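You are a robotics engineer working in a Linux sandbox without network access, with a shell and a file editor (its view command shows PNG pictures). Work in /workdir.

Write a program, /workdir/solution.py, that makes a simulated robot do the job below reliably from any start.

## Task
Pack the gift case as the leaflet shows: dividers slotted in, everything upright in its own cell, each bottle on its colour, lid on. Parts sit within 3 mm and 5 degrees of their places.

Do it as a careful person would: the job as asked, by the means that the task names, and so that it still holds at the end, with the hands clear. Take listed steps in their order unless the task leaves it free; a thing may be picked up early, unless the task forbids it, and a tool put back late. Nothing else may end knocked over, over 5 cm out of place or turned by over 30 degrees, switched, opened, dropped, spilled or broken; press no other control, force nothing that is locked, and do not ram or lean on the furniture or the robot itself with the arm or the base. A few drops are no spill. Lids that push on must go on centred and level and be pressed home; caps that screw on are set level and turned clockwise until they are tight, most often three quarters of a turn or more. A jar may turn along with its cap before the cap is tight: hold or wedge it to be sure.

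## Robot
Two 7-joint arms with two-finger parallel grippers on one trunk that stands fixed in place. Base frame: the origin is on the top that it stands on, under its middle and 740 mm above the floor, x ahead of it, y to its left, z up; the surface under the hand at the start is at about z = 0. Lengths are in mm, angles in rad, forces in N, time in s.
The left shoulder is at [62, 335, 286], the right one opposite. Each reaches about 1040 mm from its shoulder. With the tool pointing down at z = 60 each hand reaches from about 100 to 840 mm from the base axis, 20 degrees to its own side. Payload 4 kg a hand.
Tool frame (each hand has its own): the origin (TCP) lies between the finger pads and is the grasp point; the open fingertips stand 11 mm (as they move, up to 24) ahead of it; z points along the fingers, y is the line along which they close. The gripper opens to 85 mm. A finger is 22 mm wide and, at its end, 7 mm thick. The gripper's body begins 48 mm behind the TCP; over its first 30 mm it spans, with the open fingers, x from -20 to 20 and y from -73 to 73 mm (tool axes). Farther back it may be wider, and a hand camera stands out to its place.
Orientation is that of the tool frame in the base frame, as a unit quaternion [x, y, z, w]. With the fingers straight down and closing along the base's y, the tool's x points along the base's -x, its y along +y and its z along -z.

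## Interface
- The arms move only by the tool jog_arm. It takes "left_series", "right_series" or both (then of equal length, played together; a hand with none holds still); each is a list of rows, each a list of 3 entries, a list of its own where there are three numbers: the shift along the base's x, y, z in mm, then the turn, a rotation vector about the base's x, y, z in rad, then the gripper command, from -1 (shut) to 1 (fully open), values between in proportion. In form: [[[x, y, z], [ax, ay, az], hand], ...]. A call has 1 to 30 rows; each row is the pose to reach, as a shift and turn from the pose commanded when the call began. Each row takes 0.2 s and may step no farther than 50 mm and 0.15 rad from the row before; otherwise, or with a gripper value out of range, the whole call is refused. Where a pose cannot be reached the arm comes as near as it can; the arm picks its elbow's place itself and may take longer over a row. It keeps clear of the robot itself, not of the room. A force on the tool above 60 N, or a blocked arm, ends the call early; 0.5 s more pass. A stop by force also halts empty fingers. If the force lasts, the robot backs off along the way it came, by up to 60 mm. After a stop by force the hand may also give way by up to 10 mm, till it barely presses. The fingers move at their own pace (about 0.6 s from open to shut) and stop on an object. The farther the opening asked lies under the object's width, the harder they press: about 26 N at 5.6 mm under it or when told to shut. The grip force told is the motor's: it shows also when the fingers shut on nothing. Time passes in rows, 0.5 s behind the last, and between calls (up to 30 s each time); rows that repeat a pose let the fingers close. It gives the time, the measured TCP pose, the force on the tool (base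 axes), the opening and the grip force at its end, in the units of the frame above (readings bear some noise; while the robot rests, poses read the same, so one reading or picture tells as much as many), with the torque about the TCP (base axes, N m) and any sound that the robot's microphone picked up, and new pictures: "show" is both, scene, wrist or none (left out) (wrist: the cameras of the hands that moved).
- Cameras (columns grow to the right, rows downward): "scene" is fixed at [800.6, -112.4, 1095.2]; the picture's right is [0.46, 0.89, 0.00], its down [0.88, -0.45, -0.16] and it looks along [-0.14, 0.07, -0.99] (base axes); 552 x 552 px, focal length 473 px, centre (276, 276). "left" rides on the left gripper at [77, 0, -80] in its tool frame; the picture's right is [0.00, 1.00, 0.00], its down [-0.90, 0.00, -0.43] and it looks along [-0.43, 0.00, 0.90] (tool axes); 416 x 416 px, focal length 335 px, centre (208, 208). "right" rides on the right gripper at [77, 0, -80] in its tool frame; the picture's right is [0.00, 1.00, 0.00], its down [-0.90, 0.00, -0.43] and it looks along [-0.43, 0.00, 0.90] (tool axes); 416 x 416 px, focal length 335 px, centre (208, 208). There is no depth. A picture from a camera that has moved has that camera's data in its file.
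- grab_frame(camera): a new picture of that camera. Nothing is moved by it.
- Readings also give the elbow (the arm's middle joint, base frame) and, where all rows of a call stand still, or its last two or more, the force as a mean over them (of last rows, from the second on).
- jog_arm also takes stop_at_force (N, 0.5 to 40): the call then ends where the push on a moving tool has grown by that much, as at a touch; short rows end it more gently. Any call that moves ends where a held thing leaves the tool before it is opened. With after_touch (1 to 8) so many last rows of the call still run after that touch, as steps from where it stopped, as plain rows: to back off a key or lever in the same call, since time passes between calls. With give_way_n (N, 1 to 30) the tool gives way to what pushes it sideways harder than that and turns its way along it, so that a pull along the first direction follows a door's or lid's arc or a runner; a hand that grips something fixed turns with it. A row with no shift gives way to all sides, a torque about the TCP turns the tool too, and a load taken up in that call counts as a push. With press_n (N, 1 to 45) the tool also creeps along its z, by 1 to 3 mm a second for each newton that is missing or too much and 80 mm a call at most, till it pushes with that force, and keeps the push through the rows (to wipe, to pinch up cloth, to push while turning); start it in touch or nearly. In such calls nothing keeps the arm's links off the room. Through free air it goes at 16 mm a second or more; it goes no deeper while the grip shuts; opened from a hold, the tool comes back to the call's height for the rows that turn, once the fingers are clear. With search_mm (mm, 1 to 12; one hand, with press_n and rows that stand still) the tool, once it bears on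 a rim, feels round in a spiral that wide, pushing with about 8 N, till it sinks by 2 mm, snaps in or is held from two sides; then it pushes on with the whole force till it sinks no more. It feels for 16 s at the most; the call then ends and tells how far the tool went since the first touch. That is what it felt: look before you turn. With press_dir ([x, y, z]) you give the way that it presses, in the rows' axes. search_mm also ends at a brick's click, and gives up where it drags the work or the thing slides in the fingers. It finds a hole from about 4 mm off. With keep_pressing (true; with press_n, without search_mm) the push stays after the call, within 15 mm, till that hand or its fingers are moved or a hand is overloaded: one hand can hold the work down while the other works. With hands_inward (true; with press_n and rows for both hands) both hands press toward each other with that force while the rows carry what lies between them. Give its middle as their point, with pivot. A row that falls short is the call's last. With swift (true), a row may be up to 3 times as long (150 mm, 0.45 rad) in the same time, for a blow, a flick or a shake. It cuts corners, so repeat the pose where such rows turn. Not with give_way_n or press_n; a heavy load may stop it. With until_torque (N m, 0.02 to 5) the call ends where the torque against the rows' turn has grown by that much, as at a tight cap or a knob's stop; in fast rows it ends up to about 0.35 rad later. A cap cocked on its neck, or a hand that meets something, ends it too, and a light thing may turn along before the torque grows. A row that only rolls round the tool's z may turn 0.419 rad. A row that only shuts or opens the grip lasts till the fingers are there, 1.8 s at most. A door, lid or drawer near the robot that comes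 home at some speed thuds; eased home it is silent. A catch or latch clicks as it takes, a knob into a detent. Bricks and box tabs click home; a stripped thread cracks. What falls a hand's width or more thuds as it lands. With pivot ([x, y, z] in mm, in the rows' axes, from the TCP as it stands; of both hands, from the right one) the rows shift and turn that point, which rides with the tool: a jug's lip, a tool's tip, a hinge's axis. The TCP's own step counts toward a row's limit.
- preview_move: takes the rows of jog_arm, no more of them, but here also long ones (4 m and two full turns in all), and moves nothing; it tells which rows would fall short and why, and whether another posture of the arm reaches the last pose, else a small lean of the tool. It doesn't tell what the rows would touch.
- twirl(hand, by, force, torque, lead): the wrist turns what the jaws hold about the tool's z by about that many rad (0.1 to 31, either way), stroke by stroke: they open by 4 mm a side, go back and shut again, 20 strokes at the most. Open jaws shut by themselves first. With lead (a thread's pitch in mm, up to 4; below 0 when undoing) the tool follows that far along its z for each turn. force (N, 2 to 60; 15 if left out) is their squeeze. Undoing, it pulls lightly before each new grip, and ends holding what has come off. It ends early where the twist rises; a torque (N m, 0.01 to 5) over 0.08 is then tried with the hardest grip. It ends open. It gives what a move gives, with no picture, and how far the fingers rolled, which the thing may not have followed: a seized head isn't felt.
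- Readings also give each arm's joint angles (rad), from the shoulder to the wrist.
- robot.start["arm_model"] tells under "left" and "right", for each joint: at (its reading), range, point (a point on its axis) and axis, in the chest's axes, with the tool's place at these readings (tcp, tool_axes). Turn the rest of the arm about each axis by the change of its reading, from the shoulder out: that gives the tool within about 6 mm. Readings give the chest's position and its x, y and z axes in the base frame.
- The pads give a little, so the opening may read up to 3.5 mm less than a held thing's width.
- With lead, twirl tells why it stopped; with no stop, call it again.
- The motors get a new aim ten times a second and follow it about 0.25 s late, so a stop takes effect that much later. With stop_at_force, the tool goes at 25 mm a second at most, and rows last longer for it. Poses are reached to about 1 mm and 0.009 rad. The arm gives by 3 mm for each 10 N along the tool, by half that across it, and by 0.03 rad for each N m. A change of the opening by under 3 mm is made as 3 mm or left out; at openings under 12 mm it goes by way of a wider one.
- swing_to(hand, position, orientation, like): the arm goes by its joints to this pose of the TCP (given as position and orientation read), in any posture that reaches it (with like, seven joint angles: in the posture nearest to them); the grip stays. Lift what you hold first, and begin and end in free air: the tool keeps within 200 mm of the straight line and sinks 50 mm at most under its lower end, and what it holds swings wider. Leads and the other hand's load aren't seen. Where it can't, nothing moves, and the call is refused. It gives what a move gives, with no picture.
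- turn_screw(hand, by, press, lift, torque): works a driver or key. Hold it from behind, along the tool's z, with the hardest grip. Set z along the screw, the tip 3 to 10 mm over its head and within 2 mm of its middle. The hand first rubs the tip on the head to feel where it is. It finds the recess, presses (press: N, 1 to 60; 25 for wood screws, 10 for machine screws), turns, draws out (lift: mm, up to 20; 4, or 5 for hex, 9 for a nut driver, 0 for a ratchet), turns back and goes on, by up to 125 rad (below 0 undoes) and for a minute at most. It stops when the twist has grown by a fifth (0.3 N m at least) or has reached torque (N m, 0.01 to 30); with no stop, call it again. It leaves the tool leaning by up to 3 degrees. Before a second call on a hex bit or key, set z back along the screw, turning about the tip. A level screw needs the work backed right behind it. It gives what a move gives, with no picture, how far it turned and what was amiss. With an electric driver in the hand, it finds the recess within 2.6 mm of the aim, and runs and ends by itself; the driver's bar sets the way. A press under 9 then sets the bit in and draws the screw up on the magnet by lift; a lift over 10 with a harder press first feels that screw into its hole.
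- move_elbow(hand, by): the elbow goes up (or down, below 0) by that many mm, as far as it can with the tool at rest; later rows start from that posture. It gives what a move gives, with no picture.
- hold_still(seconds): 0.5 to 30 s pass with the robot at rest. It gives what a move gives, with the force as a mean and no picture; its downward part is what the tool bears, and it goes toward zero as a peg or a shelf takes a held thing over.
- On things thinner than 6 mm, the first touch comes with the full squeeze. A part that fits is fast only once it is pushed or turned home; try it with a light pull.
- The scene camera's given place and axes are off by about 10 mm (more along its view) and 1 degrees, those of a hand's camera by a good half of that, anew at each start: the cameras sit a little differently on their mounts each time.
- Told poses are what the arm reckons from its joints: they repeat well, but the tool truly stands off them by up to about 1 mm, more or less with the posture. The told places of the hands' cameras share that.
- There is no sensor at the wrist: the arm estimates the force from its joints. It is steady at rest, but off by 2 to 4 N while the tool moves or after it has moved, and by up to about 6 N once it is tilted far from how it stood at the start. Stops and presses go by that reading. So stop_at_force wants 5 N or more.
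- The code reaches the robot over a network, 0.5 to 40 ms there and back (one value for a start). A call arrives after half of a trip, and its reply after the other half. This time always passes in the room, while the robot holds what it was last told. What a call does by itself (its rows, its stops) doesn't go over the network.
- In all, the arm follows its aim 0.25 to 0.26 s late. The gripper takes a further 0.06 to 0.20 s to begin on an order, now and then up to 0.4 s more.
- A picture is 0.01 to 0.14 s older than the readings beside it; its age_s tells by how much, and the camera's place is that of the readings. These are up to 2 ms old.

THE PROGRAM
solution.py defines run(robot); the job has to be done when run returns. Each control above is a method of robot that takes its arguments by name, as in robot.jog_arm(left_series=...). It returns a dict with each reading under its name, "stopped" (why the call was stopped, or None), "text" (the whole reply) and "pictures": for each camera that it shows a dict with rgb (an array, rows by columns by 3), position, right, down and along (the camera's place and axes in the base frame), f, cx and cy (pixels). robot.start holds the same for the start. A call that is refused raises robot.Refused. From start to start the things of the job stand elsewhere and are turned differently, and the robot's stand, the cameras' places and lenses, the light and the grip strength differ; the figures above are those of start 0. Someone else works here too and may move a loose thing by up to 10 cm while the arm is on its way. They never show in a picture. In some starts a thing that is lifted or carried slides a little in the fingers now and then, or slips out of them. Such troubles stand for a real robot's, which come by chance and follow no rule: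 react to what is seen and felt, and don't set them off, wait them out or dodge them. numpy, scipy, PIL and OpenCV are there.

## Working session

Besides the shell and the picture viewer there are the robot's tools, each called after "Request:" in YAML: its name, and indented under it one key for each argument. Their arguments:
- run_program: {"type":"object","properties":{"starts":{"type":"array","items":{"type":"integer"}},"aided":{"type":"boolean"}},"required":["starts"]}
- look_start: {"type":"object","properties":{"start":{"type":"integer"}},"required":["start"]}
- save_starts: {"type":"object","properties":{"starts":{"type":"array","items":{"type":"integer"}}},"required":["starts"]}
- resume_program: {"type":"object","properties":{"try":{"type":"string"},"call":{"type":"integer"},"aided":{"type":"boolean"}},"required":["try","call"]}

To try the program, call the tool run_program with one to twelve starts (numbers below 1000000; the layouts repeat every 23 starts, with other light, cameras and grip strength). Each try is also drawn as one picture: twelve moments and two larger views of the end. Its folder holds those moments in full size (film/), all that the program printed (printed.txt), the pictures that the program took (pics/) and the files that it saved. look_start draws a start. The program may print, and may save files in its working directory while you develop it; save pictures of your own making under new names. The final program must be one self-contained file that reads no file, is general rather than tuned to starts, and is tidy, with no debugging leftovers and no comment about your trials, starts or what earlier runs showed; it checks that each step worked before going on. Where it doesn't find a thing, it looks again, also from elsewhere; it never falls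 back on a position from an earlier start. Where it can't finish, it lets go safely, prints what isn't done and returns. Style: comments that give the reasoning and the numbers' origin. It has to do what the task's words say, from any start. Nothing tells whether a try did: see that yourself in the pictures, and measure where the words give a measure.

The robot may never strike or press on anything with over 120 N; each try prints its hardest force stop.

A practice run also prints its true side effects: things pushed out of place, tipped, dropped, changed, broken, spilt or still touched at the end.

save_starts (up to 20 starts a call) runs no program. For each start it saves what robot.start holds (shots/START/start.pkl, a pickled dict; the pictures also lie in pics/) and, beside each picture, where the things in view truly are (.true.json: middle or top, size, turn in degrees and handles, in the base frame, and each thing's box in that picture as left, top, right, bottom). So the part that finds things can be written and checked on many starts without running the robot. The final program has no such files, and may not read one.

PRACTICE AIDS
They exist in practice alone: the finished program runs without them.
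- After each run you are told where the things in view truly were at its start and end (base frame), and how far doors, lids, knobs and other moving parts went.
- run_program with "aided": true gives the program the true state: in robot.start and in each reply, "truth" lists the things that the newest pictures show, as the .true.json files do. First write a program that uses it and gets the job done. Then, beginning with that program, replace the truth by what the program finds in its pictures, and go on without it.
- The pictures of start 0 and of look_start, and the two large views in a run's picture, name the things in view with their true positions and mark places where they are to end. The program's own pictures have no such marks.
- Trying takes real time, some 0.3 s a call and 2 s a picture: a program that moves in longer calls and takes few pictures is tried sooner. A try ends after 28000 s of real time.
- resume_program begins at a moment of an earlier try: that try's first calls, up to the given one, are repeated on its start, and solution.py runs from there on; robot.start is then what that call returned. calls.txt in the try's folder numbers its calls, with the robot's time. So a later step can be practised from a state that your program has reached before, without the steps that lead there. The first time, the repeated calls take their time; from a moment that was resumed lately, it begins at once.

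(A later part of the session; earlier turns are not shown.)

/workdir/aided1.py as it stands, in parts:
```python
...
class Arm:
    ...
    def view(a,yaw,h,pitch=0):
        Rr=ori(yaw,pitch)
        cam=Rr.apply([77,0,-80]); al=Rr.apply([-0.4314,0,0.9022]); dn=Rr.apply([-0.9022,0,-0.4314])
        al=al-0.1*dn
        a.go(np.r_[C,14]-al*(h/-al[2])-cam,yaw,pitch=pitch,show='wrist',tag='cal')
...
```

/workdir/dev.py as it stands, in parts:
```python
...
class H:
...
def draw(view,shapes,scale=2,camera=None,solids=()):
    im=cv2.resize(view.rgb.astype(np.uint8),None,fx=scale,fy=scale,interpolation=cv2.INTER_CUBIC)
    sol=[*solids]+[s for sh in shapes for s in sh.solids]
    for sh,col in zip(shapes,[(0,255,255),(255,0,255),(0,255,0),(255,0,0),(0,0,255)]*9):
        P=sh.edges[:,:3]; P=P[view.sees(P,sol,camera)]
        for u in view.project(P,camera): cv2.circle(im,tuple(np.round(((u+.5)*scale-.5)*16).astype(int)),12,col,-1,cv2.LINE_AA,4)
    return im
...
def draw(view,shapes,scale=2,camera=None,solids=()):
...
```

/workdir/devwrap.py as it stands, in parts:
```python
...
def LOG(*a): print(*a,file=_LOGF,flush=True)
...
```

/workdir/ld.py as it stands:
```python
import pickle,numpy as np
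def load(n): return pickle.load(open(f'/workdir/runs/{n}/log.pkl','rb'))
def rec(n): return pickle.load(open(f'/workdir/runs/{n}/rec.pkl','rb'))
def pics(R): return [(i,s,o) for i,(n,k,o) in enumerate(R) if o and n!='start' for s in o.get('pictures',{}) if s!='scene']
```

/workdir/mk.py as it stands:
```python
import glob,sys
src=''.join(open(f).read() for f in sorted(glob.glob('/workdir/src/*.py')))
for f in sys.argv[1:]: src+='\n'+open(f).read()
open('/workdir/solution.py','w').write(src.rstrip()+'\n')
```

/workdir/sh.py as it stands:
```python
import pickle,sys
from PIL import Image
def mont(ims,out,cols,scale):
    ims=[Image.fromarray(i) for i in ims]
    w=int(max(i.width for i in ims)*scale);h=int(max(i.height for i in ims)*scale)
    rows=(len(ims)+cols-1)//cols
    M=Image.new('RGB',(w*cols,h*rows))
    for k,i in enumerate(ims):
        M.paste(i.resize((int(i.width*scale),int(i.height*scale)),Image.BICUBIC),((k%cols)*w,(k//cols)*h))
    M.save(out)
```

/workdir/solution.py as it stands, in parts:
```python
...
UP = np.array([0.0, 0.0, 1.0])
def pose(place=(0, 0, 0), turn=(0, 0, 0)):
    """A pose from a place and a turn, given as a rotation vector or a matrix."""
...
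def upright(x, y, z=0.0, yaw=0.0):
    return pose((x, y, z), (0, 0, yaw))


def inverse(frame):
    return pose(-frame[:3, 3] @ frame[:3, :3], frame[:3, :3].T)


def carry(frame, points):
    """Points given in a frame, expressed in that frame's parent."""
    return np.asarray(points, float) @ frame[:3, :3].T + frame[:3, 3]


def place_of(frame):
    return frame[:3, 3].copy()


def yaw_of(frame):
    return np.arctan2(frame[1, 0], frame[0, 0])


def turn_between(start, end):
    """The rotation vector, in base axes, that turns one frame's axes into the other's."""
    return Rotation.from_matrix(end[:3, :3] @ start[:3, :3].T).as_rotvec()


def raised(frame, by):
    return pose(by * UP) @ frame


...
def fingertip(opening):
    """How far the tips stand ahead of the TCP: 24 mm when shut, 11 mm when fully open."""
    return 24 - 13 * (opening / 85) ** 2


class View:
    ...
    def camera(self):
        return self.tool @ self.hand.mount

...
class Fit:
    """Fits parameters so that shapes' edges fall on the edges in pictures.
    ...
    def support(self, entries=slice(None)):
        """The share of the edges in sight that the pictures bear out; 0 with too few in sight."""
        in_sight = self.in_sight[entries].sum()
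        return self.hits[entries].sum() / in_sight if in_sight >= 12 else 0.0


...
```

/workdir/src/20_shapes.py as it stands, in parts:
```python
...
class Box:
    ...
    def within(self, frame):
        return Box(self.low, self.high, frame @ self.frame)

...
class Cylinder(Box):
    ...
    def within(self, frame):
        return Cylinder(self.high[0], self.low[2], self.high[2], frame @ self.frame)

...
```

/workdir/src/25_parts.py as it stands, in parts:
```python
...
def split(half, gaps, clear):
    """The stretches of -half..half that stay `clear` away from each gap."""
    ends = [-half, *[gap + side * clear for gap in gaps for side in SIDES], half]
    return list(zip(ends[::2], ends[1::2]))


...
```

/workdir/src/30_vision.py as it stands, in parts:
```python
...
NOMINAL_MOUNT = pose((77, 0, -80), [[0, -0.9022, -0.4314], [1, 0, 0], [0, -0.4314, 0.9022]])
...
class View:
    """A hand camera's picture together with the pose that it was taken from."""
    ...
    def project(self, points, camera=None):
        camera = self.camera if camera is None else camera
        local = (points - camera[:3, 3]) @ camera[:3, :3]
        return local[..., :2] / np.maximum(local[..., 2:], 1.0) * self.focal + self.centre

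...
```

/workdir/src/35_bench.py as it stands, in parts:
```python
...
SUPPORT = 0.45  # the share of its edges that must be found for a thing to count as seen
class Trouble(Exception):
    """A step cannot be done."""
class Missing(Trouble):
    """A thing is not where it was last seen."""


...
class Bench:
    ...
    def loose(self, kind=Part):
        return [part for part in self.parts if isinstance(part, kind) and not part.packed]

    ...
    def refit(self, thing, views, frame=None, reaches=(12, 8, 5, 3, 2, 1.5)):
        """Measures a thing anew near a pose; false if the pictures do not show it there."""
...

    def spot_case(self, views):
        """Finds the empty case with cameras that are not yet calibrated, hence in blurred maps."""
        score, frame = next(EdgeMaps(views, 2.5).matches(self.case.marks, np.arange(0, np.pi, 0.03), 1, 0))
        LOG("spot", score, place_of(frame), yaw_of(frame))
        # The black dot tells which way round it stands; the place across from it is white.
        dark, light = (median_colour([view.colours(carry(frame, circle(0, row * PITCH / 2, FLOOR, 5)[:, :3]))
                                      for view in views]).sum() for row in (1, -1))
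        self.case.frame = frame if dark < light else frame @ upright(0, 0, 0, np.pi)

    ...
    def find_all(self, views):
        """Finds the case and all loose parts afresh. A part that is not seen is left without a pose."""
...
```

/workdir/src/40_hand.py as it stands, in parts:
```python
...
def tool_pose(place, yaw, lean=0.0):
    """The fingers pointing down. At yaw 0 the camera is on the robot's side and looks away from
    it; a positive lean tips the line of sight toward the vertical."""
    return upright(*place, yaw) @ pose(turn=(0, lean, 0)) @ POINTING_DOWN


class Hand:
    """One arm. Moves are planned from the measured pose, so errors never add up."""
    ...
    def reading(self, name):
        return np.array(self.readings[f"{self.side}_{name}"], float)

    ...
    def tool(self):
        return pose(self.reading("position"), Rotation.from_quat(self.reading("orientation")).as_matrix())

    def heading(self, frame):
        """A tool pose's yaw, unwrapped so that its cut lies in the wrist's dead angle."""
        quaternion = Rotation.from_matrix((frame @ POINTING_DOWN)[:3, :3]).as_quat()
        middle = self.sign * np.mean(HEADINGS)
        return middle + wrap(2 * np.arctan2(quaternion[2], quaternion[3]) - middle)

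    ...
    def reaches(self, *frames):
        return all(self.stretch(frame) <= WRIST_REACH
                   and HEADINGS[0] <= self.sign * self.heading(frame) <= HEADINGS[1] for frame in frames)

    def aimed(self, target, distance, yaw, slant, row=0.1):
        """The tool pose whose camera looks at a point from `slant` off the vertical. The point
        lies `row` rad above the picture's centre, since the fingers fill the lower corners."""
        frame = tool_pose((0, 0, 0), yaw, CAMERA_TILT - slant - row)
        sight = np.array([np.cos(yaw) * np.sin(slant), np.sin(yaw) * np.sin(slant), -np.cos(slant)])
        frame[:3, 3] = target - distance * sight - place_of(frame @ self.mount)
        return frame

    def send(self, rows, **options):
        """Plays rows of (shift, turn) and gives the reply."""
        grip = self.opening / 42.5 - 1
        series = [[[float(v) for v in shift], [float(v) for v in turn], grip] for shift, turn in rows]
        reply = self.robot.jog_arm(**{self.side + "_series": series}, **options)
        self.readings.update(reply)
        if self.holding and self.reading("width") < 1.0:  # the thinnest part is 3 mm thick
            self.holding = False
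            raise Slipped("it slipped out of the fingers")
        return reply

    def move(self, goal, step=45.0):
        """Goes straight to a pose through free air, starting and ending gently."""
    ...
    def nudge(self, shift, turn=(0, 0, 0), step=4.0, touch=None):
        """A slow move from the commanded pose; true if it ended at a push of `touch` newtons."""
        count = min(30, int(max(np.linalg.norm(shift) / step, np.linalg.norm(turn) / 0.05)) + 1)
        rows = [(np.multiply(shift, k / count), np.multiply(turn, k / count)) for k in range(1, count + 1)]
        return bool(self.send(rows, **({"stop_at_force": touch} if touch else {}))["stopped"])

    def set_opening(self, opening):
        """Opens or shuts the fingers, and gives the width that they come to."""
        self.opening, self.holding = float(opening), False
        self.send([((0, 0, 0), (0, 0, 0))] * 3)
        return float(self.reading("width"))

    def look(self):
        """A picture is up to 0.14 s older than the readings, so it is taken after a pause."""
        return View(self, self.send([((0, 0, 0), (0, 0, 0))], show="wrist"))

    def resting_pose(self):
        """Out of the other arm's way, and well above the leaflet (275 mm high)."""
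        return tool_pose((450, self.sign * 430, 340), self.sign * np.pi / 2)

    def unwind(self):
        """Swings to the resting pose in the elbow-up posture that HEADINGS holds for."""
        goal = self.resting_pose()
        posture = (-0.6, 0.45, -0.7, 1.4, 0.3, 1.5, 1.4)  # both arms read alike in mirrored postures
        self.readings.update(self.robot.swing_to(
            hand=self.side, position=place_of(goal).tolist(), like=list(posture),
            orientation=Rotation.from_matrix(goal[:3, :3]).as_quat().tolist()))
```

```bash
cd /workdir && python - <<'E'
s=open('src/35_bench.py').read()
s=s.replace('''    def spot_case(self, views):''','''    def sight(self, part, frame, views, slides=(0, -4, -8)):
        """Measures the case together with a part in or above it, and gives the part's pose.

        Only their places relative to each other matter. The first view sets the frame; a second
        one, from the other arm, may be off by that arm's own error (0.7 mm, 4 mrad). The part
        may have slid along the fingers or pivoted between them, so several starts are tried.
        """
        grip = pose((part.height - part.depth / 2) * UP)

        def stage(x):
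            cameras = [views[0].camera] + [view.camera @ pose(x[10:13], x[13:]) for view in views[1:]]
            placed = frame @ grip @ pose(x[4:7], x[7:10]) @ inverse(grip)
            return [(view, camera, shape, where) for view, camera in zip(views, cameras)
                    for shape, where in ((self.case.shape, upright(*x[:4])), (part.shape, placed))]

        doubt = [3, 3, 0.5, 0.02, 1.5, 1, 4, 0.015, 0.04, 0.015] + ([0.7] * 3 + [0.004] * 3) * len(views[1:])
        solids, fits = self.solids(self.case, part), []
        for pivot, slide in [(pivot, slide) for pivot in (0, 0.04, -0.04) for slide in slides]:
            start = np.zeros(len(doubt))
            start[:4], start[6], start[8] = [*place_of(self.case.frame), yaw_of(self.case.frame)], slide, pivot
            fits.append(Fit(stage, start, doubt, (7, 5, 3, 2, 1.5, 1.5), solids))
            if min(fits[-1].support(np.s_[0::2]), fits[-1].support(np.s_[1::2])) > 0.8:
                break
        fit = max(fits, key=lambda fit: fit.support(np.s_[0::2]) + fit.support(np.s_[1::2]))
        LOG("sight", part.name, len(fits), "sup", fit.hits / np.maximum(fit.in_sight, 1), fit.in_sight, "dcase", fit.x[:3] - place_of(self.case.frame),
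            round(1e3 * (fit.x[3] - yaw_of(self.case.frame)), 1), "dpart", fit.x[4:7], fit.x[7:10] * 1e3, "obs", fit.x[10:13], "sd", fit.doubt[4:7])
        if fit.support(np.s_[0::2]) < SUPPORT:
            raise Missing(self.case)
        self.case.frame = upright(*fit.x[:4])
        if fit.support(np.s_[1::2]) < SUPPORT:
            raise Missing(part)
        return stage(fit.x)[1][3]

    def misplacement(self, part, frame):
        """How a pose differs from a part's seat: its foot in the seat's axes, and its tilt."""
        offset = inverse(self.case.frame @ part.seat) @ frame
        return place_of(offset), np.arccos(min(offset[2, 2], 1.0))

    def spot_case(self, views):''')
s=s.replace('''    """A thing is not where it was last seen."""
''','''    def __init__(self, thing):
        super().__init__(f"the {thing.name} is not where it was last seen")
        self.thing = thing
''')
open('src/35_bench.py','w').write(s)

s=open('src/40_hand.py').read()
s=s.replace('''        if self.holding and self.reading("width") < 1.0:  # the thinnest part is 3 mm thick
''','''        if self.holding and (self.reading("width") < 1.0 or "left the tool" in (reply["stopped"] or "")):
''')
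a=s.index('    def set_opening')
s=s[:a]+'''    def lower(self, goal, step=4.0, touch=6):
        """Goes slowly to a pose close by, feeling for obstacles; true if it met one."""
        return self.nudge(place_of(goal) - place_of(self.tool), step=step, touch=touch)

    def rise(self, height, step=25.0):
        if self.tool[2, 3] < height - 2:
            self.move(raised(self.tool, height - self.tool[2, 3]), step)

    def settle(self, held, goal, tolerance):
        """Brings a frame that rides with the tool to a goal, more finely than single moves can.

        The arm makes no step under about 1 mm or 0.009 rad, but reads its pose far better. So each
        correction is made by way of a small detour, until a reading is good.
        """
        for count in range(10):
            now = self.tool @ held
            shift, turn = place_of(goal) - place_of(now), turn_between(now, goal)
            LOG("     settle", shift, turn * 1e3)
            turn[abs(turn) < (0.007, 0.007, 0.004)] = 0
            if not turn.any() and np.hypot(*shift[:2]) < tolerance and abs(shift[2]) < 1.5:
                break
            shift -= np.cross(turn, place_of(now) - place_of(self.tool))
            shift[abs(shift) < (tolerance / 2, tolerance / 2, 0.7)] = 0
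            gain = 0.6 if count else 1.0
            detour = gain * shift + np.sign(shift) * (2, 2, 0) + UP, gain * turn + 0.02 * np.sign(turn)
            self.send([detour, detour, (gain * shift, gain * turn)])

'''+s[a:]
s=s.replace('''    def unwind(self):''','''    def rest(self):
        self.rise(230)
        self.move(self.resting_pose())

    def unwind(self):''')
open('src/40_hand.py','w').write(s)
E
cat > src/50_job.py <<'E'


# ------------------------------------------------------------------------------------------
# The job
# ------------------------------------------------------------------------------------------

CARRY = 125.0     # a carried part's foot clears everything; the tallest, a packed bottle, is at 108
LOOK = 175.0      # the TCP's height for looking and for travel with empty fingers
HOVER = 6.0       # the gap under a part while it is lined up
OBSERVER = np.radians(50)  # the bearing from the case to the watching camera, and its slant


def nearest_turn(frame, like, period):
    """A pose turned about its own z by whole periods, to face as nearly as it can like another."""
    return frame @ upright(0, 0, 0, period * np.round((yaw_of(like) - yaw_of(frame)) / period))


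def clear_of_leaflet(tool):
    """Whether camera and knuckles stay 25 mm in front of the leaflet, which stands at x = 330 at
    the most and leans back by 0.6 mm a mm."""
    x, _, z = carry(tool, [(100, 0, -80), (0, 75, -60), (0, -75, -60)]).T
    return (x > 330 - 0.6 * z + 25).all()


class Job:
    def __init__(self, robot):
        readings = dict(robot.start)
        self.left, self.right = self.hands = [Hand(robot, side, readings) for side in ("left", "right")]
        self.bench = Bench()
        self.scans = 0

    def run(self):
        for hand in self.hands:
            hand.unwind()
            hand.set_opening(85)
        self.calibrate()
        for _ in range(len(self.bench.parts) + 6):  # a few parts may have to be done twice
            if len(self.bench.loose()) == 1:
                self.inspect_contents()
            if not self.bench.loose():
                return
            self.pack(self.bench.loose()[0])

    # -- Looking round ---------------------------------------------------------------------

    def scan(self, hand):
        """Pictures of a hand's half of the table from straight above, each time from new places."""
        aside = 25 * (self.scans // 2 % 3)
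        self.scans += 1
        hand.rest()
        views, rows = [], (520, 380, 240, 100, -40)
        for x, y in [(440, y) for y in rows] + [(580, y) for y in rows[::-1]]:
            hand.move(hand.aimed((x - aside / 2, hand.sign * (y + aside), 100), 330, hand.sign * np.pi / 2, 0, 0))
            views.append(hand.look())
        hand.rest()
        return views

    def calibrate(self):
        """Calibrates both hand cameras on the case, seen from all four sides, and finds the parts."""
        for _ in range(3):
            views = self.scan(self.left) + self.scan(self.right)
            self.bench.spot_case(views)
            if all(self.bench.calibrate(hand, self.circle_case(hand) + [view for view in views if view.hand is hand])
                   for hand in self.hands):
                return self.bench.find_all(views)
        raise Missing(self.bench.case)

    def circle_case(self, hand):
        views = []
        for quarter in range(4):
            goal = hand.aimed(carry(self.bench.case.frame, FLOOR * UP), 290, hand.sign * quarter * np.pi / 2, 0.36)
            if hand.reaches(goal):
                hand.move(goal)
                views.append(hand.look())
        hand.rest()
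        return views

    def survey(self):
        for hand in self.hands:
            hand.rest()
        self.bench.find_all(self.scan(self.left) + self.scan(self.right))

    # -- One part --------------------------------------------------------------------------

    def pack(self, part):
        for _ in range(6):
            LOG("=== pack", part.name)
            if part.frame is None:
                self.survey()
                continue
            hand, grip, seat_yaw = self.plan(part)
            other = self.left if hand is self.right else self.right
            other.rest()
            try:
                self.take(hand, part, grip)
                self.insert(hand, other, part, seat_yaw)
                return self.make_sure(hand, other, part)
            except Slipped:
                print(f"The {part.name} slipped out of the fingers; looking for it.")
                hand.rise(LOOK)
            except Missing as trouble:
                if hand.holding:
                    raise
                print(f"Looking round, since {trouble}.")
                part.frame = None
        raise Trouble(f"the {part.name} could not be " + ("found" if part.frame is None else "packed"))

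    def plan(self, part):
        """Chooses the hand, its grip (the tool's pose in the part's frame) and its yaw in the case."""
        case = self.bench.case.frame
        seat = case @ part.seat
        place = (part.height - part.depth + fingertip(part.width)) * UP
        neighbours = np.array([place_of(self.bench.where(other))[:2] for other in self.bench.parts
                               if other is not part and isinstance(other, Item) and other.frame is not None])
        options = []
        if isinstance(part, Item):
            # Between the neighbours in the case there is most room along the diagonals.
            grips = [(hand, yaw, lean) for hand in self.hands for lean in (0, -0.1, 0.1, -0.2, 0.2)
                     for yaw in np.arange(24) * np.pi / 12]
            seat_yaws = yaw_of(case) + np.pi / 4 + np.arange(4) * np.pi / 2
        else:
            # These lie on the right. The holding hand's camera keeps away from the watching hand.
            grips = [(self.right, yaw, 0) for yaw in (0, np.pi)]
            seat_yaws = [yaw for yaw in yaw_of(seat) + np.array([0, np.pi]) if np.cos(yaw - OBSERVER) > 0]
        for hand, yaw, lean in grips:
            grip = tool_pose(place, yaw, lean)
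            at_part = part.frame @ grip
            if not (hand.reaches(at_part, raised(at_part, CARRY - MAT)) and clear_of_leaflet(at_part)):
                continue
            crowding = 0
            if len(neighbours):
                tips = carry(at_part, [(x, side * (part.opening / 2 + 12.5), 0) for x in (-11, 0, 11) for side in SIDES])
                gap = np.linalg.norm(tips[:, None, :2] - neighbours, axis=2).min() - 14
                crowding = max(0, 20 - gap) / 3
            for seat_yaw in seat_yaws:
                at_case = tool_pose(place_of(seat) + place + (CARRY - seat[2, 3]) * UP, seat_yaw, lean)
                if hand.reaches(at_case):
                    turn = abs(hand.heading(at_case) - hand.heading(at_part))
                    stretch = max(hand.stretch(at_part), hand.stretch(at_case))
                    awkward = abs(hand.sign * hand.heading(at_part) - np.pi / 2)
                    cost = crowding + 20 * abs(lean) + 0.3 * (turn + awkward) + stretch / 100
                    options.append((cost, hand, grip, seat_yaw))
        if not options:
            raise Trouble(f"the {part.name} is out of reach")
        return min(options, key=lambda option: option[0])[1:]

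    def take(self, hand, part, grip):
        """Looks at the part twice on the way down, grips it and lifts it straight up."""
        hand.rise(LOOK)
        hand.opening = part.opening
        hand.move(raised(part.frame @ grip, LOOK - (part.frame @ grip)[2, 3]))
        for gap in (part.depth + 12, 0):
            before = part.frame
            if not self.bench.refit(part, [hand.look()]):
                raise Missing(part)
            if np.linalg.norm(place_of(part.frame) - place_of(before)) > 2 or not gap:
                hand.settle(inverse(grip), raised(part.frame, (hand.tool @ inverse(grip))[2, 3] - MAT), 0.6)
            goal = part.frame @ grip
            if hand.lower(raised(goal, gap + MAT - part.frame[2, 3])):
                hand.rise(LOOK)
                raise Missing(part)
        width = hand.set_opening(0)
        if not part.width - 3.5 <= width <= part.width + 1.5 or width < 1:  # the pads give by 3.5 at most
            hand.set_opening(part.opening)
            hand.rise(LOOK)
            raise Missing(part)
        hand.holding = True
        if isinstance(part, Item):  # a round thing's x axis is free: let it run along the pads
            part.frame = upright(*place_of(part.frame), hand.heading(hand.tool))
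        else:
            part.frame = nearest_turn(part.frame, upright(0, 0, 0, hand.heading(hand.tool)), np.pi)
        self.held = inverse(hand.tool) @ part.frame
        hand.rise(hand.tool[2, 3] + CARRY - MAT)

    def goal(self, part, height, yaw):
        """Where the held part is to be: above its seat, and facing a given way if it is round."""
        seat = raised(self.bench.case.frame @ part.seat, height)
        if isinstance(part, Item):
            return upright(*place_of(seat), yaw)
        return nearest_turn(seat, upright(0, 0, 0, yaw), np.pi)

    def watch(self, observer, part):
        """Brings the free hand's camera to where it sees both ends of a part and the case."""
        target = np.r_[place_of(self.bench.case.frame @ part.seat)[:2], part.height + 25]
        observer.opening = 85
        observer.move(observer.aimed(target, 310, OBSERVER + np.pi, OBSERVER))

    def insert(self, hand, other, part, yaw):
        """Lines the held part up above its seat, lowers it in and lets go."""
        cameras = [hand] if isinstance(part, Item) else [hand, other]

        def measure():
            frame = self.bench.sight(part, hand.tool @ self.held, [camera.look() for camera in cameras])
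            self.held = inverse(hand.tool) @ frame
            foot, tilt = self.bench.misplacement(part, frame)
            LOG("   foot", foot, "tilt", round(tilt * 1e3), "held", place_of(self.held))
            return foot, tilt

        def tool_at(height):
            return self.goal(part, height, yaw) @ inverse(self.held)

        hand.move(tool_at(CARRY - MAT - part.seat[2, 3]))
        if other in cameras:
            self.watch(other, part)
        measure()
        tolerance = 0.25 if isinstance(part, Divider) else 0.5
        hover = part.entry + HOVER
        hand.settle(self.held, self.goal(part, CARRY - MAT - part.seat[2, 3], yaw), 1.0)
        if hand.lower(tool_at(hover)):
            raise Trouble(f"something is in the way of the {part.name}")
        for attempt in range(6):
            for _ in range(3):
                hand.settle(self.held, self.goal(part, hover, yaw), tolerance)
                foot, tilt = measure()
                if np.hypot(*foot[:2]) < 1.5 * tolerance and tilt < 0.012:
                    break
            if not hand.nudge((part.entered - foot[2]) * UP, step=1.0, touch=6):
                before = tilt
                foot, tilt = measure()
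                if foot[2] < part.entered + 3 and tilt < before + 0.012:
                    hand.nudge((part.release - foot[2]) * UP, step=2.0, touch=part.push)
                    foot, tilt = self.bench.misplacement(part, hand.tool @ self.held)
                    LOG("   down", foot)
                    if foot[2] < part.release + 6:
                        hand.set_opening(part.opening)
                        part.packed = True
                        return
            LOG("   BLOCKED")
            hand.nudge((hover + 4 - self.bench.misplacement(part, hand.tool @ self.held)[0][2]) * UP)
            measure()
        raise Trouble(f"the {part.name} does not go in")

    def make_sure(self, hand, other, part):
        """Checks that a part sits in its seat, and presses a divider or the lid home if it does not."""
        cameras = [hand] if isinstance(part, Item) else [hand, other]
        above = raised(hand.tool, max(LOOK - hand.tool[2, 3], 50))
        yaw = hand.heading(above)
        for _ in range(3):
            hand.move(above, 25)
            frame = self.bench.sight(part, self.goal(part, 0, yaw), [camera.look() for camera in cameras],
                                     (0, 5, 11, 17))
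            foot, tilt = self.bench.misplacement(part, frame)
            LOG("   seated", foot, "tilt", round(tilt * 1e3))
            if np.hypot(*foot[:2]) < 2.3 and foot[2] < 1.5 and tilt < 0.05:
                return other.rest()
            if isinstance(part, Item):
                break
            hand.set_opening(0)
            top = place_of(self.goal(part, part.height + fingertip(0), yaw))
            hand.lower(pose(top + (foot[2] + 5) * UP))
            hand.lower(pose(top - 5 * UP), 1.0, part.push + 5)
        raise Trouble(f"the {part.name} does not sit right")

    def inspect_contents(self):
        pass


def run(robot):
    job = Job(robot)
    try:
        job.run()
    except Trouble as trouble:
        print(f"Stopped: {trouble}.")
    for hand in job.hands:
        hand.rest()
    left = [part.name for part in job.bench.loose()]
    print("Not done: " + ", ".join(left) + "." if left else "The case is packed and closed.")
E
python mk.py devwrap.py && python -c "import ast;ast.parse(open('solution.py').read())"
```

```text
(no output)
```

Request:
run_program:
  starts: [23,24]

```text
start 23: the program ran to its end; ended at 574 s after 280 calls; force stops 0; side effects: none; picture: runs/012_start23/film.png
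truly, at the start (base frame, mm): long divider middle [560.0, -320.0, 36.0], turned 90.0 degrees; short divider middle [660.0, -385.0, 36.0], turned 90.0 degrees; short divider middle [660.0, -255.0, 36.0], turned 90.0 degrees; short divider middle [610.0, -385.0, 36.0], turned 90.0 degrees; short divider middle [610.0, -255.0, 36.0], turned 90.0 degrees; cherry gift bottle middle [558.0, 254.0, 55.0], turned 67.0 degrees; ginger gift bottle middle [429.0, -22.0, 55.0], turned 122.0 degrees; lemon gift bottle middle [448.0, 366.0, 55.0], turned -41.0 degrees; mint gift bottle middle [673.0, 348.0, 55.0], turned -170.0 degrees; vanilla gift bottle middle [528.0, 339.0, 55.0], turned -38.0 degrees; cinnamon gift bottle middle [646.0, 80.0, 55.0], turned -148.0 degrees; elderberry gift bottle middle [663.0, 236.0, 55.0], turned 177.0 degrees; lavender gift bottle middle [610.0, 156.0, 55.0], turned -48.0 degrees; recipe tube middle [608.0, 398.0, 53.0], turned -91.0 degrees; bar measure middle [635.0, 290.0, 51.0], turned 90.0 degrees; gift case lid middle [450.0, -320.0, 56.0], turned 90.0 degrees
truly, at the end (base frame, mm): long divider middle [525.0, -30.0, 42.0], turned -90.0 degrees; short divider middle [525.0, -98.0, 42.0], turned 180.0 degrees; short divider middle [525.0, -53.0, 42.0], turned -180.0 degrees; short divider middle [525.0, -8.0, 42.0], turned -180.0 degrees; short divider middle [525.0, 37.0, 42.0], turned -180.0 degrees; cherry gift bottle middle [558.0, 254.0, 55.0], turned 67.0 degrees; ginger gift bottle middle [429.0, -22.0, 55.0], turned 122.0 degrees; lemon gift bottle middle [448.0, 366.0, 55.0], turned -41.0 degrees; mint gift bottle middle [673.0, 348.0, 55.0], turned -170.0 degrees; vanilla gift bottle middle [528.0, 339.0, 55.0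], turned -38.0 degrees; cinnamon gift bottle middle [646.0, 80.0, 55.0], turned -148.0 degrees; elderberry gift bottle middle [663.0, 236.0, 55.0], turned 177.0 degrees; lavender gift bottle middle [610.0, 156.0, 55.0], turned -48.0 degrees; recipe tube middle [608.0, 398.0, 53.0], turned -91.0 degrees; bar measure middle [549.0, -30.0, 57.0], turned 60.0 degrees; gift case lid middle [450.0, -320.0, 56.0], turned 90.0 degrees
Stopped: the measure does not sit right.
Not done: recipe tube, green bottle, yellow bottle, orange bottle, red bottle, blue bottle, purple bottle, brown bottle, cream bottle, lid.

start 24: the program ran to its end; ended at 565 s after 287 calls; force stops 0; side effects: none; picture: runs/012_start24/film.png
truly, at the start (base frame, mm): long divider middle [560.0, -270.0, 36.0], turned 90.0 degrees; short divider middle [660.0, -335.0, 36.0], turned 90.0 degrees; short divider middle [660.0, -205.0, 36.0], turned 90.0 degrees; short divider middle [610.0, -335.0, 36.0], turned 90.0 degrees; short divider middle [610.0, -205.0, 36.0], turned 90.0 degrees; cherry gift bottle middle [578.0, 276.0, 55.0], turned -100.0 degrees; ginger gift bottle middle [658.0, 118.0, 55.0], turned 145.0 degrees; lemon gift bottle middle [393.0, 270.0, 55.0], turned 61.0 degrees; mint gift bottle middle [696.0, 399.0, 55.0], turned 148.0 degrees; vanilla gift bottle middle [486.0, 341.0, 55.0], turned -103.0 degrees; cinnamon gift bottle middle [417.0, -23.0, 55.0], turned 14.0 degrees; elderberry gift bottle middle [697.0, 276.0, 55.0], turned 19.0 degrees; lavender gift bottle middle [396.0, 137.0, 55.0], turned -64.0 degrees; recipe tube middle [598.0, 408.0, 53.0], turned 174.0 degrees; bar measure middle [586.0, 338.0, 51.0], turned 152.0 degrees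; gift case lid middle [450.0, -270.0, 56.0], turned 90.0 degrees
truly, at the end (base frame, mm): long divider middle [525.0, 20.0, 42.0], turned -90.0 degrees; short divider middle [525.0, -3.0, 42.0], turned 180.0 degrees; short divider middle [525.0, -48.0, 42.0], turned 180.0 degrees; short divider middle [525.0, 87.0, 42.0], turned 180.0 degrees; short divider middle [525.0, 42.0, 42.0], turned -180.0 degrees; cherry gift bottle middle [578.0, 276.0, 55.0], turned -100.0 degrees; ginger gift bottle middle [658.0, 118.0, 55.0], turned 145.0 degrees; lemon gift bottle middle [393.0, 270.0, 55.0], turned 61.0 degrees; mint gift bottle middle [696.0, 399.0, 55.0], turned 148.0 degrees; vanilla gift bottle middle [486.0, 341.0, 55.0], turned -103.0 degrees; cinnamon gift bottle middle [417.0, -23.0, 55.0], turned 14.0 degrees; elderberry gift bottle middle [697.0, 276.0, 55.0], turned 19.0 degrees; lavender gift bottle middle [396.0, 137.0, 55.0], turned -64.0 degrees; recipe tube middle [598.0, 408.0, 53.0], turned 174.0 degrees; bar measure middle [548.0, 21.0, 57.0], turned -178.0 degrees; gift case lid middle [450.0, -270.0, 56.0], turned 90.0 degrees
Stopped: the measure does not sit right.
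Not done: recipe tube, green bottle, yellow bottle, orange bottle, red bottle, blue bottle, purple bottle, brown bottle, cream bottle, lid.
```

```bash
cd /workdir
sed -n '/=== pack long/,/=== pack short divider 2/p' runs/012_start23/log.txt | cut -c1-235 | head -70; echo ......; sed -n '/=== pack measure/,$p' runs/012_start23/log.txt | grep -v "^  #" | cut -c1-235
```

```text
=== pack long divider
  #71 jog l 161.2 1 [450.1, 430.5, 340.2] F [0.1, -0.2, -0.9] w 85.1  
  #72 jog r 163.3 8 [560.2, -319.9, 174.9] F [0.1, 0.0, 0.1] w 14.5  
  #73 jog r 164.0 1 [559.8, -320.2, 174.9] F [0.3, 0.1, 0.4] w 14.5 {'show': 'wrist'} 
refit long divider [ 559.69 -327.62    8.64] 1.571 0.99 262
     settle [-0.38 -7.51  0.64] [-1.42  4.24  3.4 ]
  #74 jog r 165.2 3 [559.2, -327.9, 175.5] F [-0.8, 0.2, -0.4] w 14.5  
     settle [0.22 0.19 0.04] [-1.42  4.24  0.57]
  #75 jog r 169.5 19 [560.4, -327.3, 99.6] F [-0.7, 0.4, 0.9] w 14.5 {'stop_at_force': 6} 
  #76 jog r 170.2 1 [560.5, -327.3, 100.0] F [-0.8, 0.4, 0.9] w 14.5 {'show': 'wrist'} 
refit long divider [ 559.88 -327.55    8.66] 1.57 0.8 251
     settle [-0.89 -0.34  0.66] [-1.41  4.24 -0.61]
  #77 jog r 171.4 3 [558.8, -328.1, 100.0] F [-0.9, 0.6, -0.2] w 14.5  
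     settle [0.81 0.46 0.66] [-1.41  4.24 -0.61]
  #78 jog r 172.5 3 [558.8, -327.6, 99.7] F [-1.0, 1.0, 0.2] w 14.5  
     settle [ 0.99 -0.04  0.96] [-1.41  1.41  2.22]
  #79 jog r 173.7 3 [560.5, -327.7, 100.4] F [-1.0, 0.8, 0.1] w 14.5  
     settle [-0.89  0.06  0.26] [-1.41  4.24  2.22]
  #80 jog r 174.8 3 [559.3, -327.2, 100.3] F [-0.1, 0.7, 1.2] w 14.5  
     settle [ 0.49 -0.44  0.36] [-1.41  1.41 -0.61]
  #81 jog r 175.9 3 [560.1, -327.5, 100.6] F [-0.2, -0.5, 1.6] w 14.5  
     settle [-0.49 -0.14  0.06] [-1.41  4.24 -0.61]
  #82 jog r 178.0 8 [559.5, -327.6, 71.6] F [0.4, -0.3, 2.5] w 14.5 {'stop_at_force': 6} 
  #83 jog r 179.5 3 [559.6, -327.6, 71.7] F [0.6, -0.3, 2.5] w 2.6  
  #84 jog r 181.6 8 [559.8, -327.7, 189.2] F [-0.6, -0.1, -1.3] w 2.6  
  #85 jog r 186.6 22 [537.0, -128.2, 188.0] F [-0.6, -0.4, -0.5] w 2.6  
  #86 jog r 189.9 14 [525.6, -30.2, 187.5] F [-0.4, -1.6, 1.4] w 2.6  
  #87 jog l 194.9 22 [564.4, 170.9, 274.0] F [0.0, -0.9, 0.7] w 85.1  
  #88 jog l 197.9 12 [608.0, 71.1, 248.1] F [-0.6, -0.7, -0.2] w 85.1  
  #89 jog r 198.6 1 [525.6, -30.4, 187.5] F [-0.5, -1.6, 1.4] w 2.6 {'show': 'wrist'} 
  #90 jog l 199.3 1 [607.9, 71.3, 248.4] F [-0.6, -0.7, 0.0] w 85.1 {'show': 'wrist'} 
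sight long divider 9 sup [0.9  0.82 1.   0.59] [528  98 514 333] dcase [-0.63  0.35  0.2 ] 0.9 dpart [-1.61  0.05 -0.97] [-8.57  1.65  0.59] obs [0.33 0.73 0.05] sd [0.27 0.07 0.25]
   foot [ -1.9   -1.11 109.  ] tilt 12 held [ 1.65 -0.17 64.11]
     settle [-1.1   1.91  2.  ] [ 1.67 11.4   2.17]
  #91 jog r 203.4 3 [525.5, -28.5, 189.9] F [-1.5, 0.4, 0.9] w 2.6  
     settle [-0.55 -0.09 -0.39] [0.25 4.33 2.18]
  #92 jog r 207.1 16 [525.3, -28.7, 128.1] F [-0.3, 0.1, 1.1] w 2.6 {'stop_at_force': 6} 
     settle [-0.17  0.11  0.4 ] [0.25 1.5  2.18]
  #93 jog r 207.8 1 [525.4, -28.6, 128.6] F [-0.4, 0.2, 1.2] w 2.6 {'show': 'wrist'} 
  #94 jog l 208.5 1 [607.9, 71.3, 248.4] F [-0.6, -0.7, -0.1] w 85.1 {'show': 'wrist'} 
sight long divider 9 sup [0.98 0.79 1.   0.63] [429  94 311 333] dcase [ 0.1  -0.01 -0.04] 0.9 dpart [-2.2  -0.15  0.24] [-0.92 -3.29  0.28] obs [-0.16  0.64  0.08] sd [0.19 0.06 0.22]
   foot [-2.14 -0.25 49.88] tilt 4 held [ 3.79 -0.08 64.26]
     settle [-0.25  2.14  0.12] [-3.04  2.42  2.78]
  #95 jog r 212.5 3 [524.8, -26.3, 128.3] F [-0.9, 0.8, -0.1] w 2.6  
     settle [ 0.35 -0.16  0.32] [-3.04  2.42  2.78]
  #96 jog r 213.6 3 [525.6, -26.9, 127.8] F [-1.1, 0.1, 0.3] w 2.6  
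     settle [-0.46  0.44  0.82] [-3.05  2.42 -0.05]
  #97 jog r 214.7 3 [525.3, -26.6, 128.3] F [-0.4, 1.3, 1.0] w 2.6  
     settle [-0.16  0.14  0.32] [-3.05  2.42 -0.05]
  #98 jog r 215.4 1 [525.2, -26.6, 128.2] F [-0.4, 1.4, 1.0] w 2.6 {'show': 'wrist'} 
  #99 jog l 216.2 1 [607.9, 71.3, 248.4] F [-0.6, -0.8, -0.2] w 85.1 {'show': 'wrist'} 
sight long divider 1 sup [0.96 0.86 0.99 0.79] [427  91 312 333] dcase [ 0.24  0.14 -0.26] -0.5 dpart [-1.95 -0.17  0.16] [8.97 5.58 2.44] obs [-0.06  0.44  0.31] sd [0.18 0.07 0.23]
   foot [-2.49  0.34 50.09] tilt 7 held [ 6.    0.07 64.11]
     settle [ 0.34  2.49 -0.09] [ 2.53 -6.55 -2.98]
  #100 jog r 217.6 3 [525.6, -23.9, 128.9] F [0.6, 1.2, 0.8] w 2.6  
     settle [-0.08 -0.21 -0.69] [ 2.54 -6.54 -5.81]
  #101 jog r 218.7 3 [525.2, -24.4, 129.0] F [0.1, 1.0, 0.5] w 2.6  
     settle [ 0.36  0.29 -0.79] [ 2.53 -6.55  1.25]
  #102 jog r 219.8 3 [525.5, -23.2, 128.8] F [0.5, 1.2, -1.3] w 2.6  
     settle [ 0.15 -1.   -0.58] [ 1.12 -7.96  1.25]
  #103 jog r 220.9 3 [525.2, -24.2, 128.3] F [-1.0, 0.5, -0.7] w 2.6  
     settle [ 0.01  0.27 -0.1 ] [ 5.38 -0.9   2.68]
  #104 jog r 222.1 3 [525.1, -24.0, 127.9] F [-0.6, 0.6, -0.6] w 2.6  
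     settle [ 0.55 -0.2   0.32] [ 1.12 -7.96  1.25]
  #105 jog r 223.2 3 [525.2, -24.4, 128.5] F [-0.2, -0.2, -1.6] w 2.6  
     settle [ 0.18  0.29 -0.29] [ 2.54 -3.72  1.26]
  #106 jog r 224.3 3 [525.4, -23.7, 128.6] F [1.2, 0.6, -2.2] w 2.6  
     settle [-0.02 -0.41 -0.39] [ 2.54 -3.72  1.26]
  #107 jog r 225.4 3 [525.4, -23.7, 128.7] F [0.2, 0.3, -2.2] w 2.6  
     settle [-0.02 -0.41 -0.49] [ 2.54 -3.72  1.26]
......
=== pack measure
refit measure [636.13 289.79   8.77] 0.0 0.77 127
refit measure [636.61 289.69   8.57] 0.0 0.72 127
     settle [ 0.67 -0.04  0.57] [-0.37 -2.8   2.  ]
     settle [-0.03 -0.74  0.37] [-0.37 -2.8   2.  ]
     settle [-0.03 -0.84  0.17] [-0.37 -2.8  -0.81]
     settle [-0.03  0.86  0.47] [-0.37 -2.8   2.  ]
     settle [-0.43 -0.54  0.27] [-0.37 -2.8   2.  ]
     settle [-0.33  0.16  0.17] [-0.37 -2.8  -0.81]
sight measure 1 sup [0.92 0.87] [403  83] dcase [ 1.09  0.07 -0.69] -0.3 dpart [-1.68  0.1   1.96] [  4.32 -23.02   0.04] obs [] sd [0.24 0.09 0.24]
   foot [ -0.2    2.47 112.83] tilt 17 held [-0.4  -0.43 90.15]
     settle [ 2.47  0.21 -1.83] [-12.28  11.81   1.52]
     settle [-1.17 -0.32 -1.14] [-3.66  6.73  1.51]
     settle [-0.4   0.05  1.26] [-2.89  4.89  1.53]
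     settle [-0.6  -1.08  0.16] [-5.51  5.96  1.53]
     settle [ 0.43  0.52 -1.25] [-1.04  5.66  1.51]
     settle [ 0.4   0.12 -0.14] [-5.51  5.96  1.53]
sight measure 1 sup [0.97 0.89] [326  84] dcase [ 0.27 -0.17 -0.35] 0.7 dpart [-0.79 -0.17  1.18] [-0.77 -7.11 -0.  ] obs [] sd [0.21 0.07 0.23]
   foot [-0.3   0.68 63.66] tilt 15 held [ 0.08 -0.35 89.19]
     settle [ 0.67  0.3  -1.66] [-10.    11.53   1.54]
     settle [-0.51  0.61  0.41] [-0.92  0.15  1.6 ]
     settle [0.89 0.01 0.71] [-0.92  0.15  1.6 ]
     settle [ 0.09  0.11 -0.09] [-0.92  0.15  1.6 ]
sight measure 1 sup [0.95 0.9 ] [354  84] dcase [-0.24  0.19  0.03] 0.6 dpart [-0.06 -0.02  0.39] [-0.94 -2.49 -0.  ] obs [] sd [0.19 0.07 0.22]
   foot [-0.28 -0.31 62.46] tilt 3 held [ 0.09 -0.45 89.  ]
sight measure 1 sup [0.94 0.87] [323  78] dcase [ 0.13 -0.32  0.01] 0.1 dpart [0.   0.01 0.2 ] [-0.6   0.08  0.  ] obs [] sd [0.21 0.07 0.24]
   foot [-0.2  -0.   37.65] tilt 3 held [ 0.1  -0.48 88.99]
   down [-0.07 -0.5   3.84]
sight measure 10 sup [0.95 0.84] [375 103] dcase [ 0.   -0.11  0.09] -0.5 dpart [-2.   -0.43  6.45] [  7.57 -46.16   0.17] obs [] sd [0.23 0.06 0.48]
   seated [ 1.36 -1.01  6.44] tilt 47
```

```bash
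cd /workdir && sed -n '/=== pack measure/,$p' runs/012_start24/log.txt | grep -v "^  #\|settle" | cut -c1-235; grep -c BLOCKED runs/012_start2?/log.txt; grep "seated" runs/012_start2?/log.txt | cut -c1-120
```

```text
=== pack measure
refit measure [586.36 337.65  10.25] -0.0 0.77 126
refit measure [586.44 337.46  10.03] -0.0 0.76 126
sight measure 7 sup [0.94 0.84] [265  83] dcase [ 0.12 -0.55  0.72] 1.3 dpart [-2.03  0.6   2.32] [ -8.02 -22.29  -0.1 ] obs [] sd [0.34 0.1  0.31]
   foot [  0.35   0.29 112.03] tilt 29 held [ 0.54 -0.85 88.23]
sight measure 1 sup [0.89 0.9 ] [232  83] dcase [-0.2   0.37  0.07] -0.9 dpart [-0.59 -0.02  0.42] [ 0.47 -6.84 -0.  ] obs [] sd [0.26 0.09 0.27]
   foot [-0.02 -0.43 62.53] tilt 6 held [ 0.69 -0.89 87.61]
sight measure 1 sup [0.92 0.89] [230  83] dcase [0.24 0.1  0.3 ] -0.2 dpart [0.06 0.33 0.17] [ 1.65  0.54 -0.  ] obs [] sd [0.26 0.09 0.27]
   foot [ 0.37 -0.46 38.09] tilt 5 held [ 0.6  -0.79 87.74]
   down [-0.73 -1.16  3.49]
sight measure 10 sup [0.9  0.82] [282 106] dcase [-0.23 -0.39 -0.34] 0.5 dpart [-2.53 -0.17  6.19] [  4.07 -43.41   0.09] obs [] sd [0.26 0.06 0.51]
   seated [0.87 0.48 6.61] tilt 44
runs/012_start23/log.txt:1
runs/012_start24/log.txt:0
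runs/012_start23/log.txt:   seated [ 0.28 -0.2   0.07] tilt 3
runs/012_start23/log.txt:   seated [ 0.54  0.24 -0.19] tilt 9
runs/012_start23/log.txt:   seated [ 0.46  0.21 -0.33] tilt 8
runs/012_start23/log.txt:   seated [-0.18  0.35 -0.42] tilt 8
runs/012_start23/log.txt:   seated [ 0.11  0.68 -0.68] tilt 9
runs/012_start23/log.txt:   seated [ 1.36 -1.01  6.44] tilt 47
runs/012_start24/log.txt:   seated [ 0.25  0.02 -0.63] tilt 3
runs/012_start24/log.txt:   seated [-0.29  0.09 -0.33] tilt 4
runs/012_start24/log.txt:   seated [-0.26  0.1  -0.29] tilt 4
runs/012_start24/log.txt:   seated [-0.06  0.17 -0.69] tilt 9
runs/012_start24/log.txt:   seated [ 0.27  0.04 -0.32] tilt 0
runs/012_start24/log.txt:   seated [0.87 0.48 6.61] tilt 44
```

```bash
cd /workdir && cat >> dev.py <<'E'
def replay(run):
    """hands with calibrated mounts, and views by call number"""
    import re
    R=rec(run); hs={s:H(s) for s in('left','right')}
    for l in open(f'/workdir/runs/{run}/log.txt'):
        if l.startswith('calibrate'):
            g=[np.array(a.split(),float) for a in re.findall(r'\[([^\]]*)\]',l)]; hs[l.split()[1]].mount=NOMINAL_MOUNT@pose(g[1],g[2]/1e3); C=g[0]
    return R,{i:View(hs[s],o) for i,s,o in pics(R)},C
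def crop(im,view,point,size,scale=2):
    u=((view.project(np.array([point],float))[0]+.5)*scale).astype(int); im=np.pad(im,((size,size),(size,size),(0,0)))
    return im[u[1]+size//2:u[1]+size//2+size,u[0]+size//2:u[0]+size//2+size]
E
cat > t13.py <<'E'
from dev import *
R,V,C=replay('012_start23'); B=Bench(); P={p.name:p for p in B.parts}; ks=sorted(V); m=P['measure']; L=P['long divider']
print(ks[-8:])
ims=[draw(V[73],[L.shape.within(upright(560,-320,8,np.pi/2))]),draw(V[76],[L.shape.within(upright(560,-320,8,np.pi/2))]),
 draw(V[94],[L.shape.within(upright(525,-30+1.9+7.6-1.9-2,64,np.pi/2))])]
a=ks[-6]; ims.append(crop(draw(V[a],[m.shape.within(upright(635,290,8))],4),V[a],(635,290,60),832,4))
a=ks[-2]; ims.append(crop(draw(V[a],[m.shape.within(upright(547.8,-30,52))],4),V[a],(547.5,-30,100),832,4))
a=ks[-1]; ims.append(crop(draw(V[a],[m.shape.within(upright(549,-30,14))],4),V[a],(549,-30,70),832,4))
mont(ims,'v/a.png',3,0.7)
E
python t13.py
```

```text
[243, 249, 251, 261, 267, 271, 273, 277]
```

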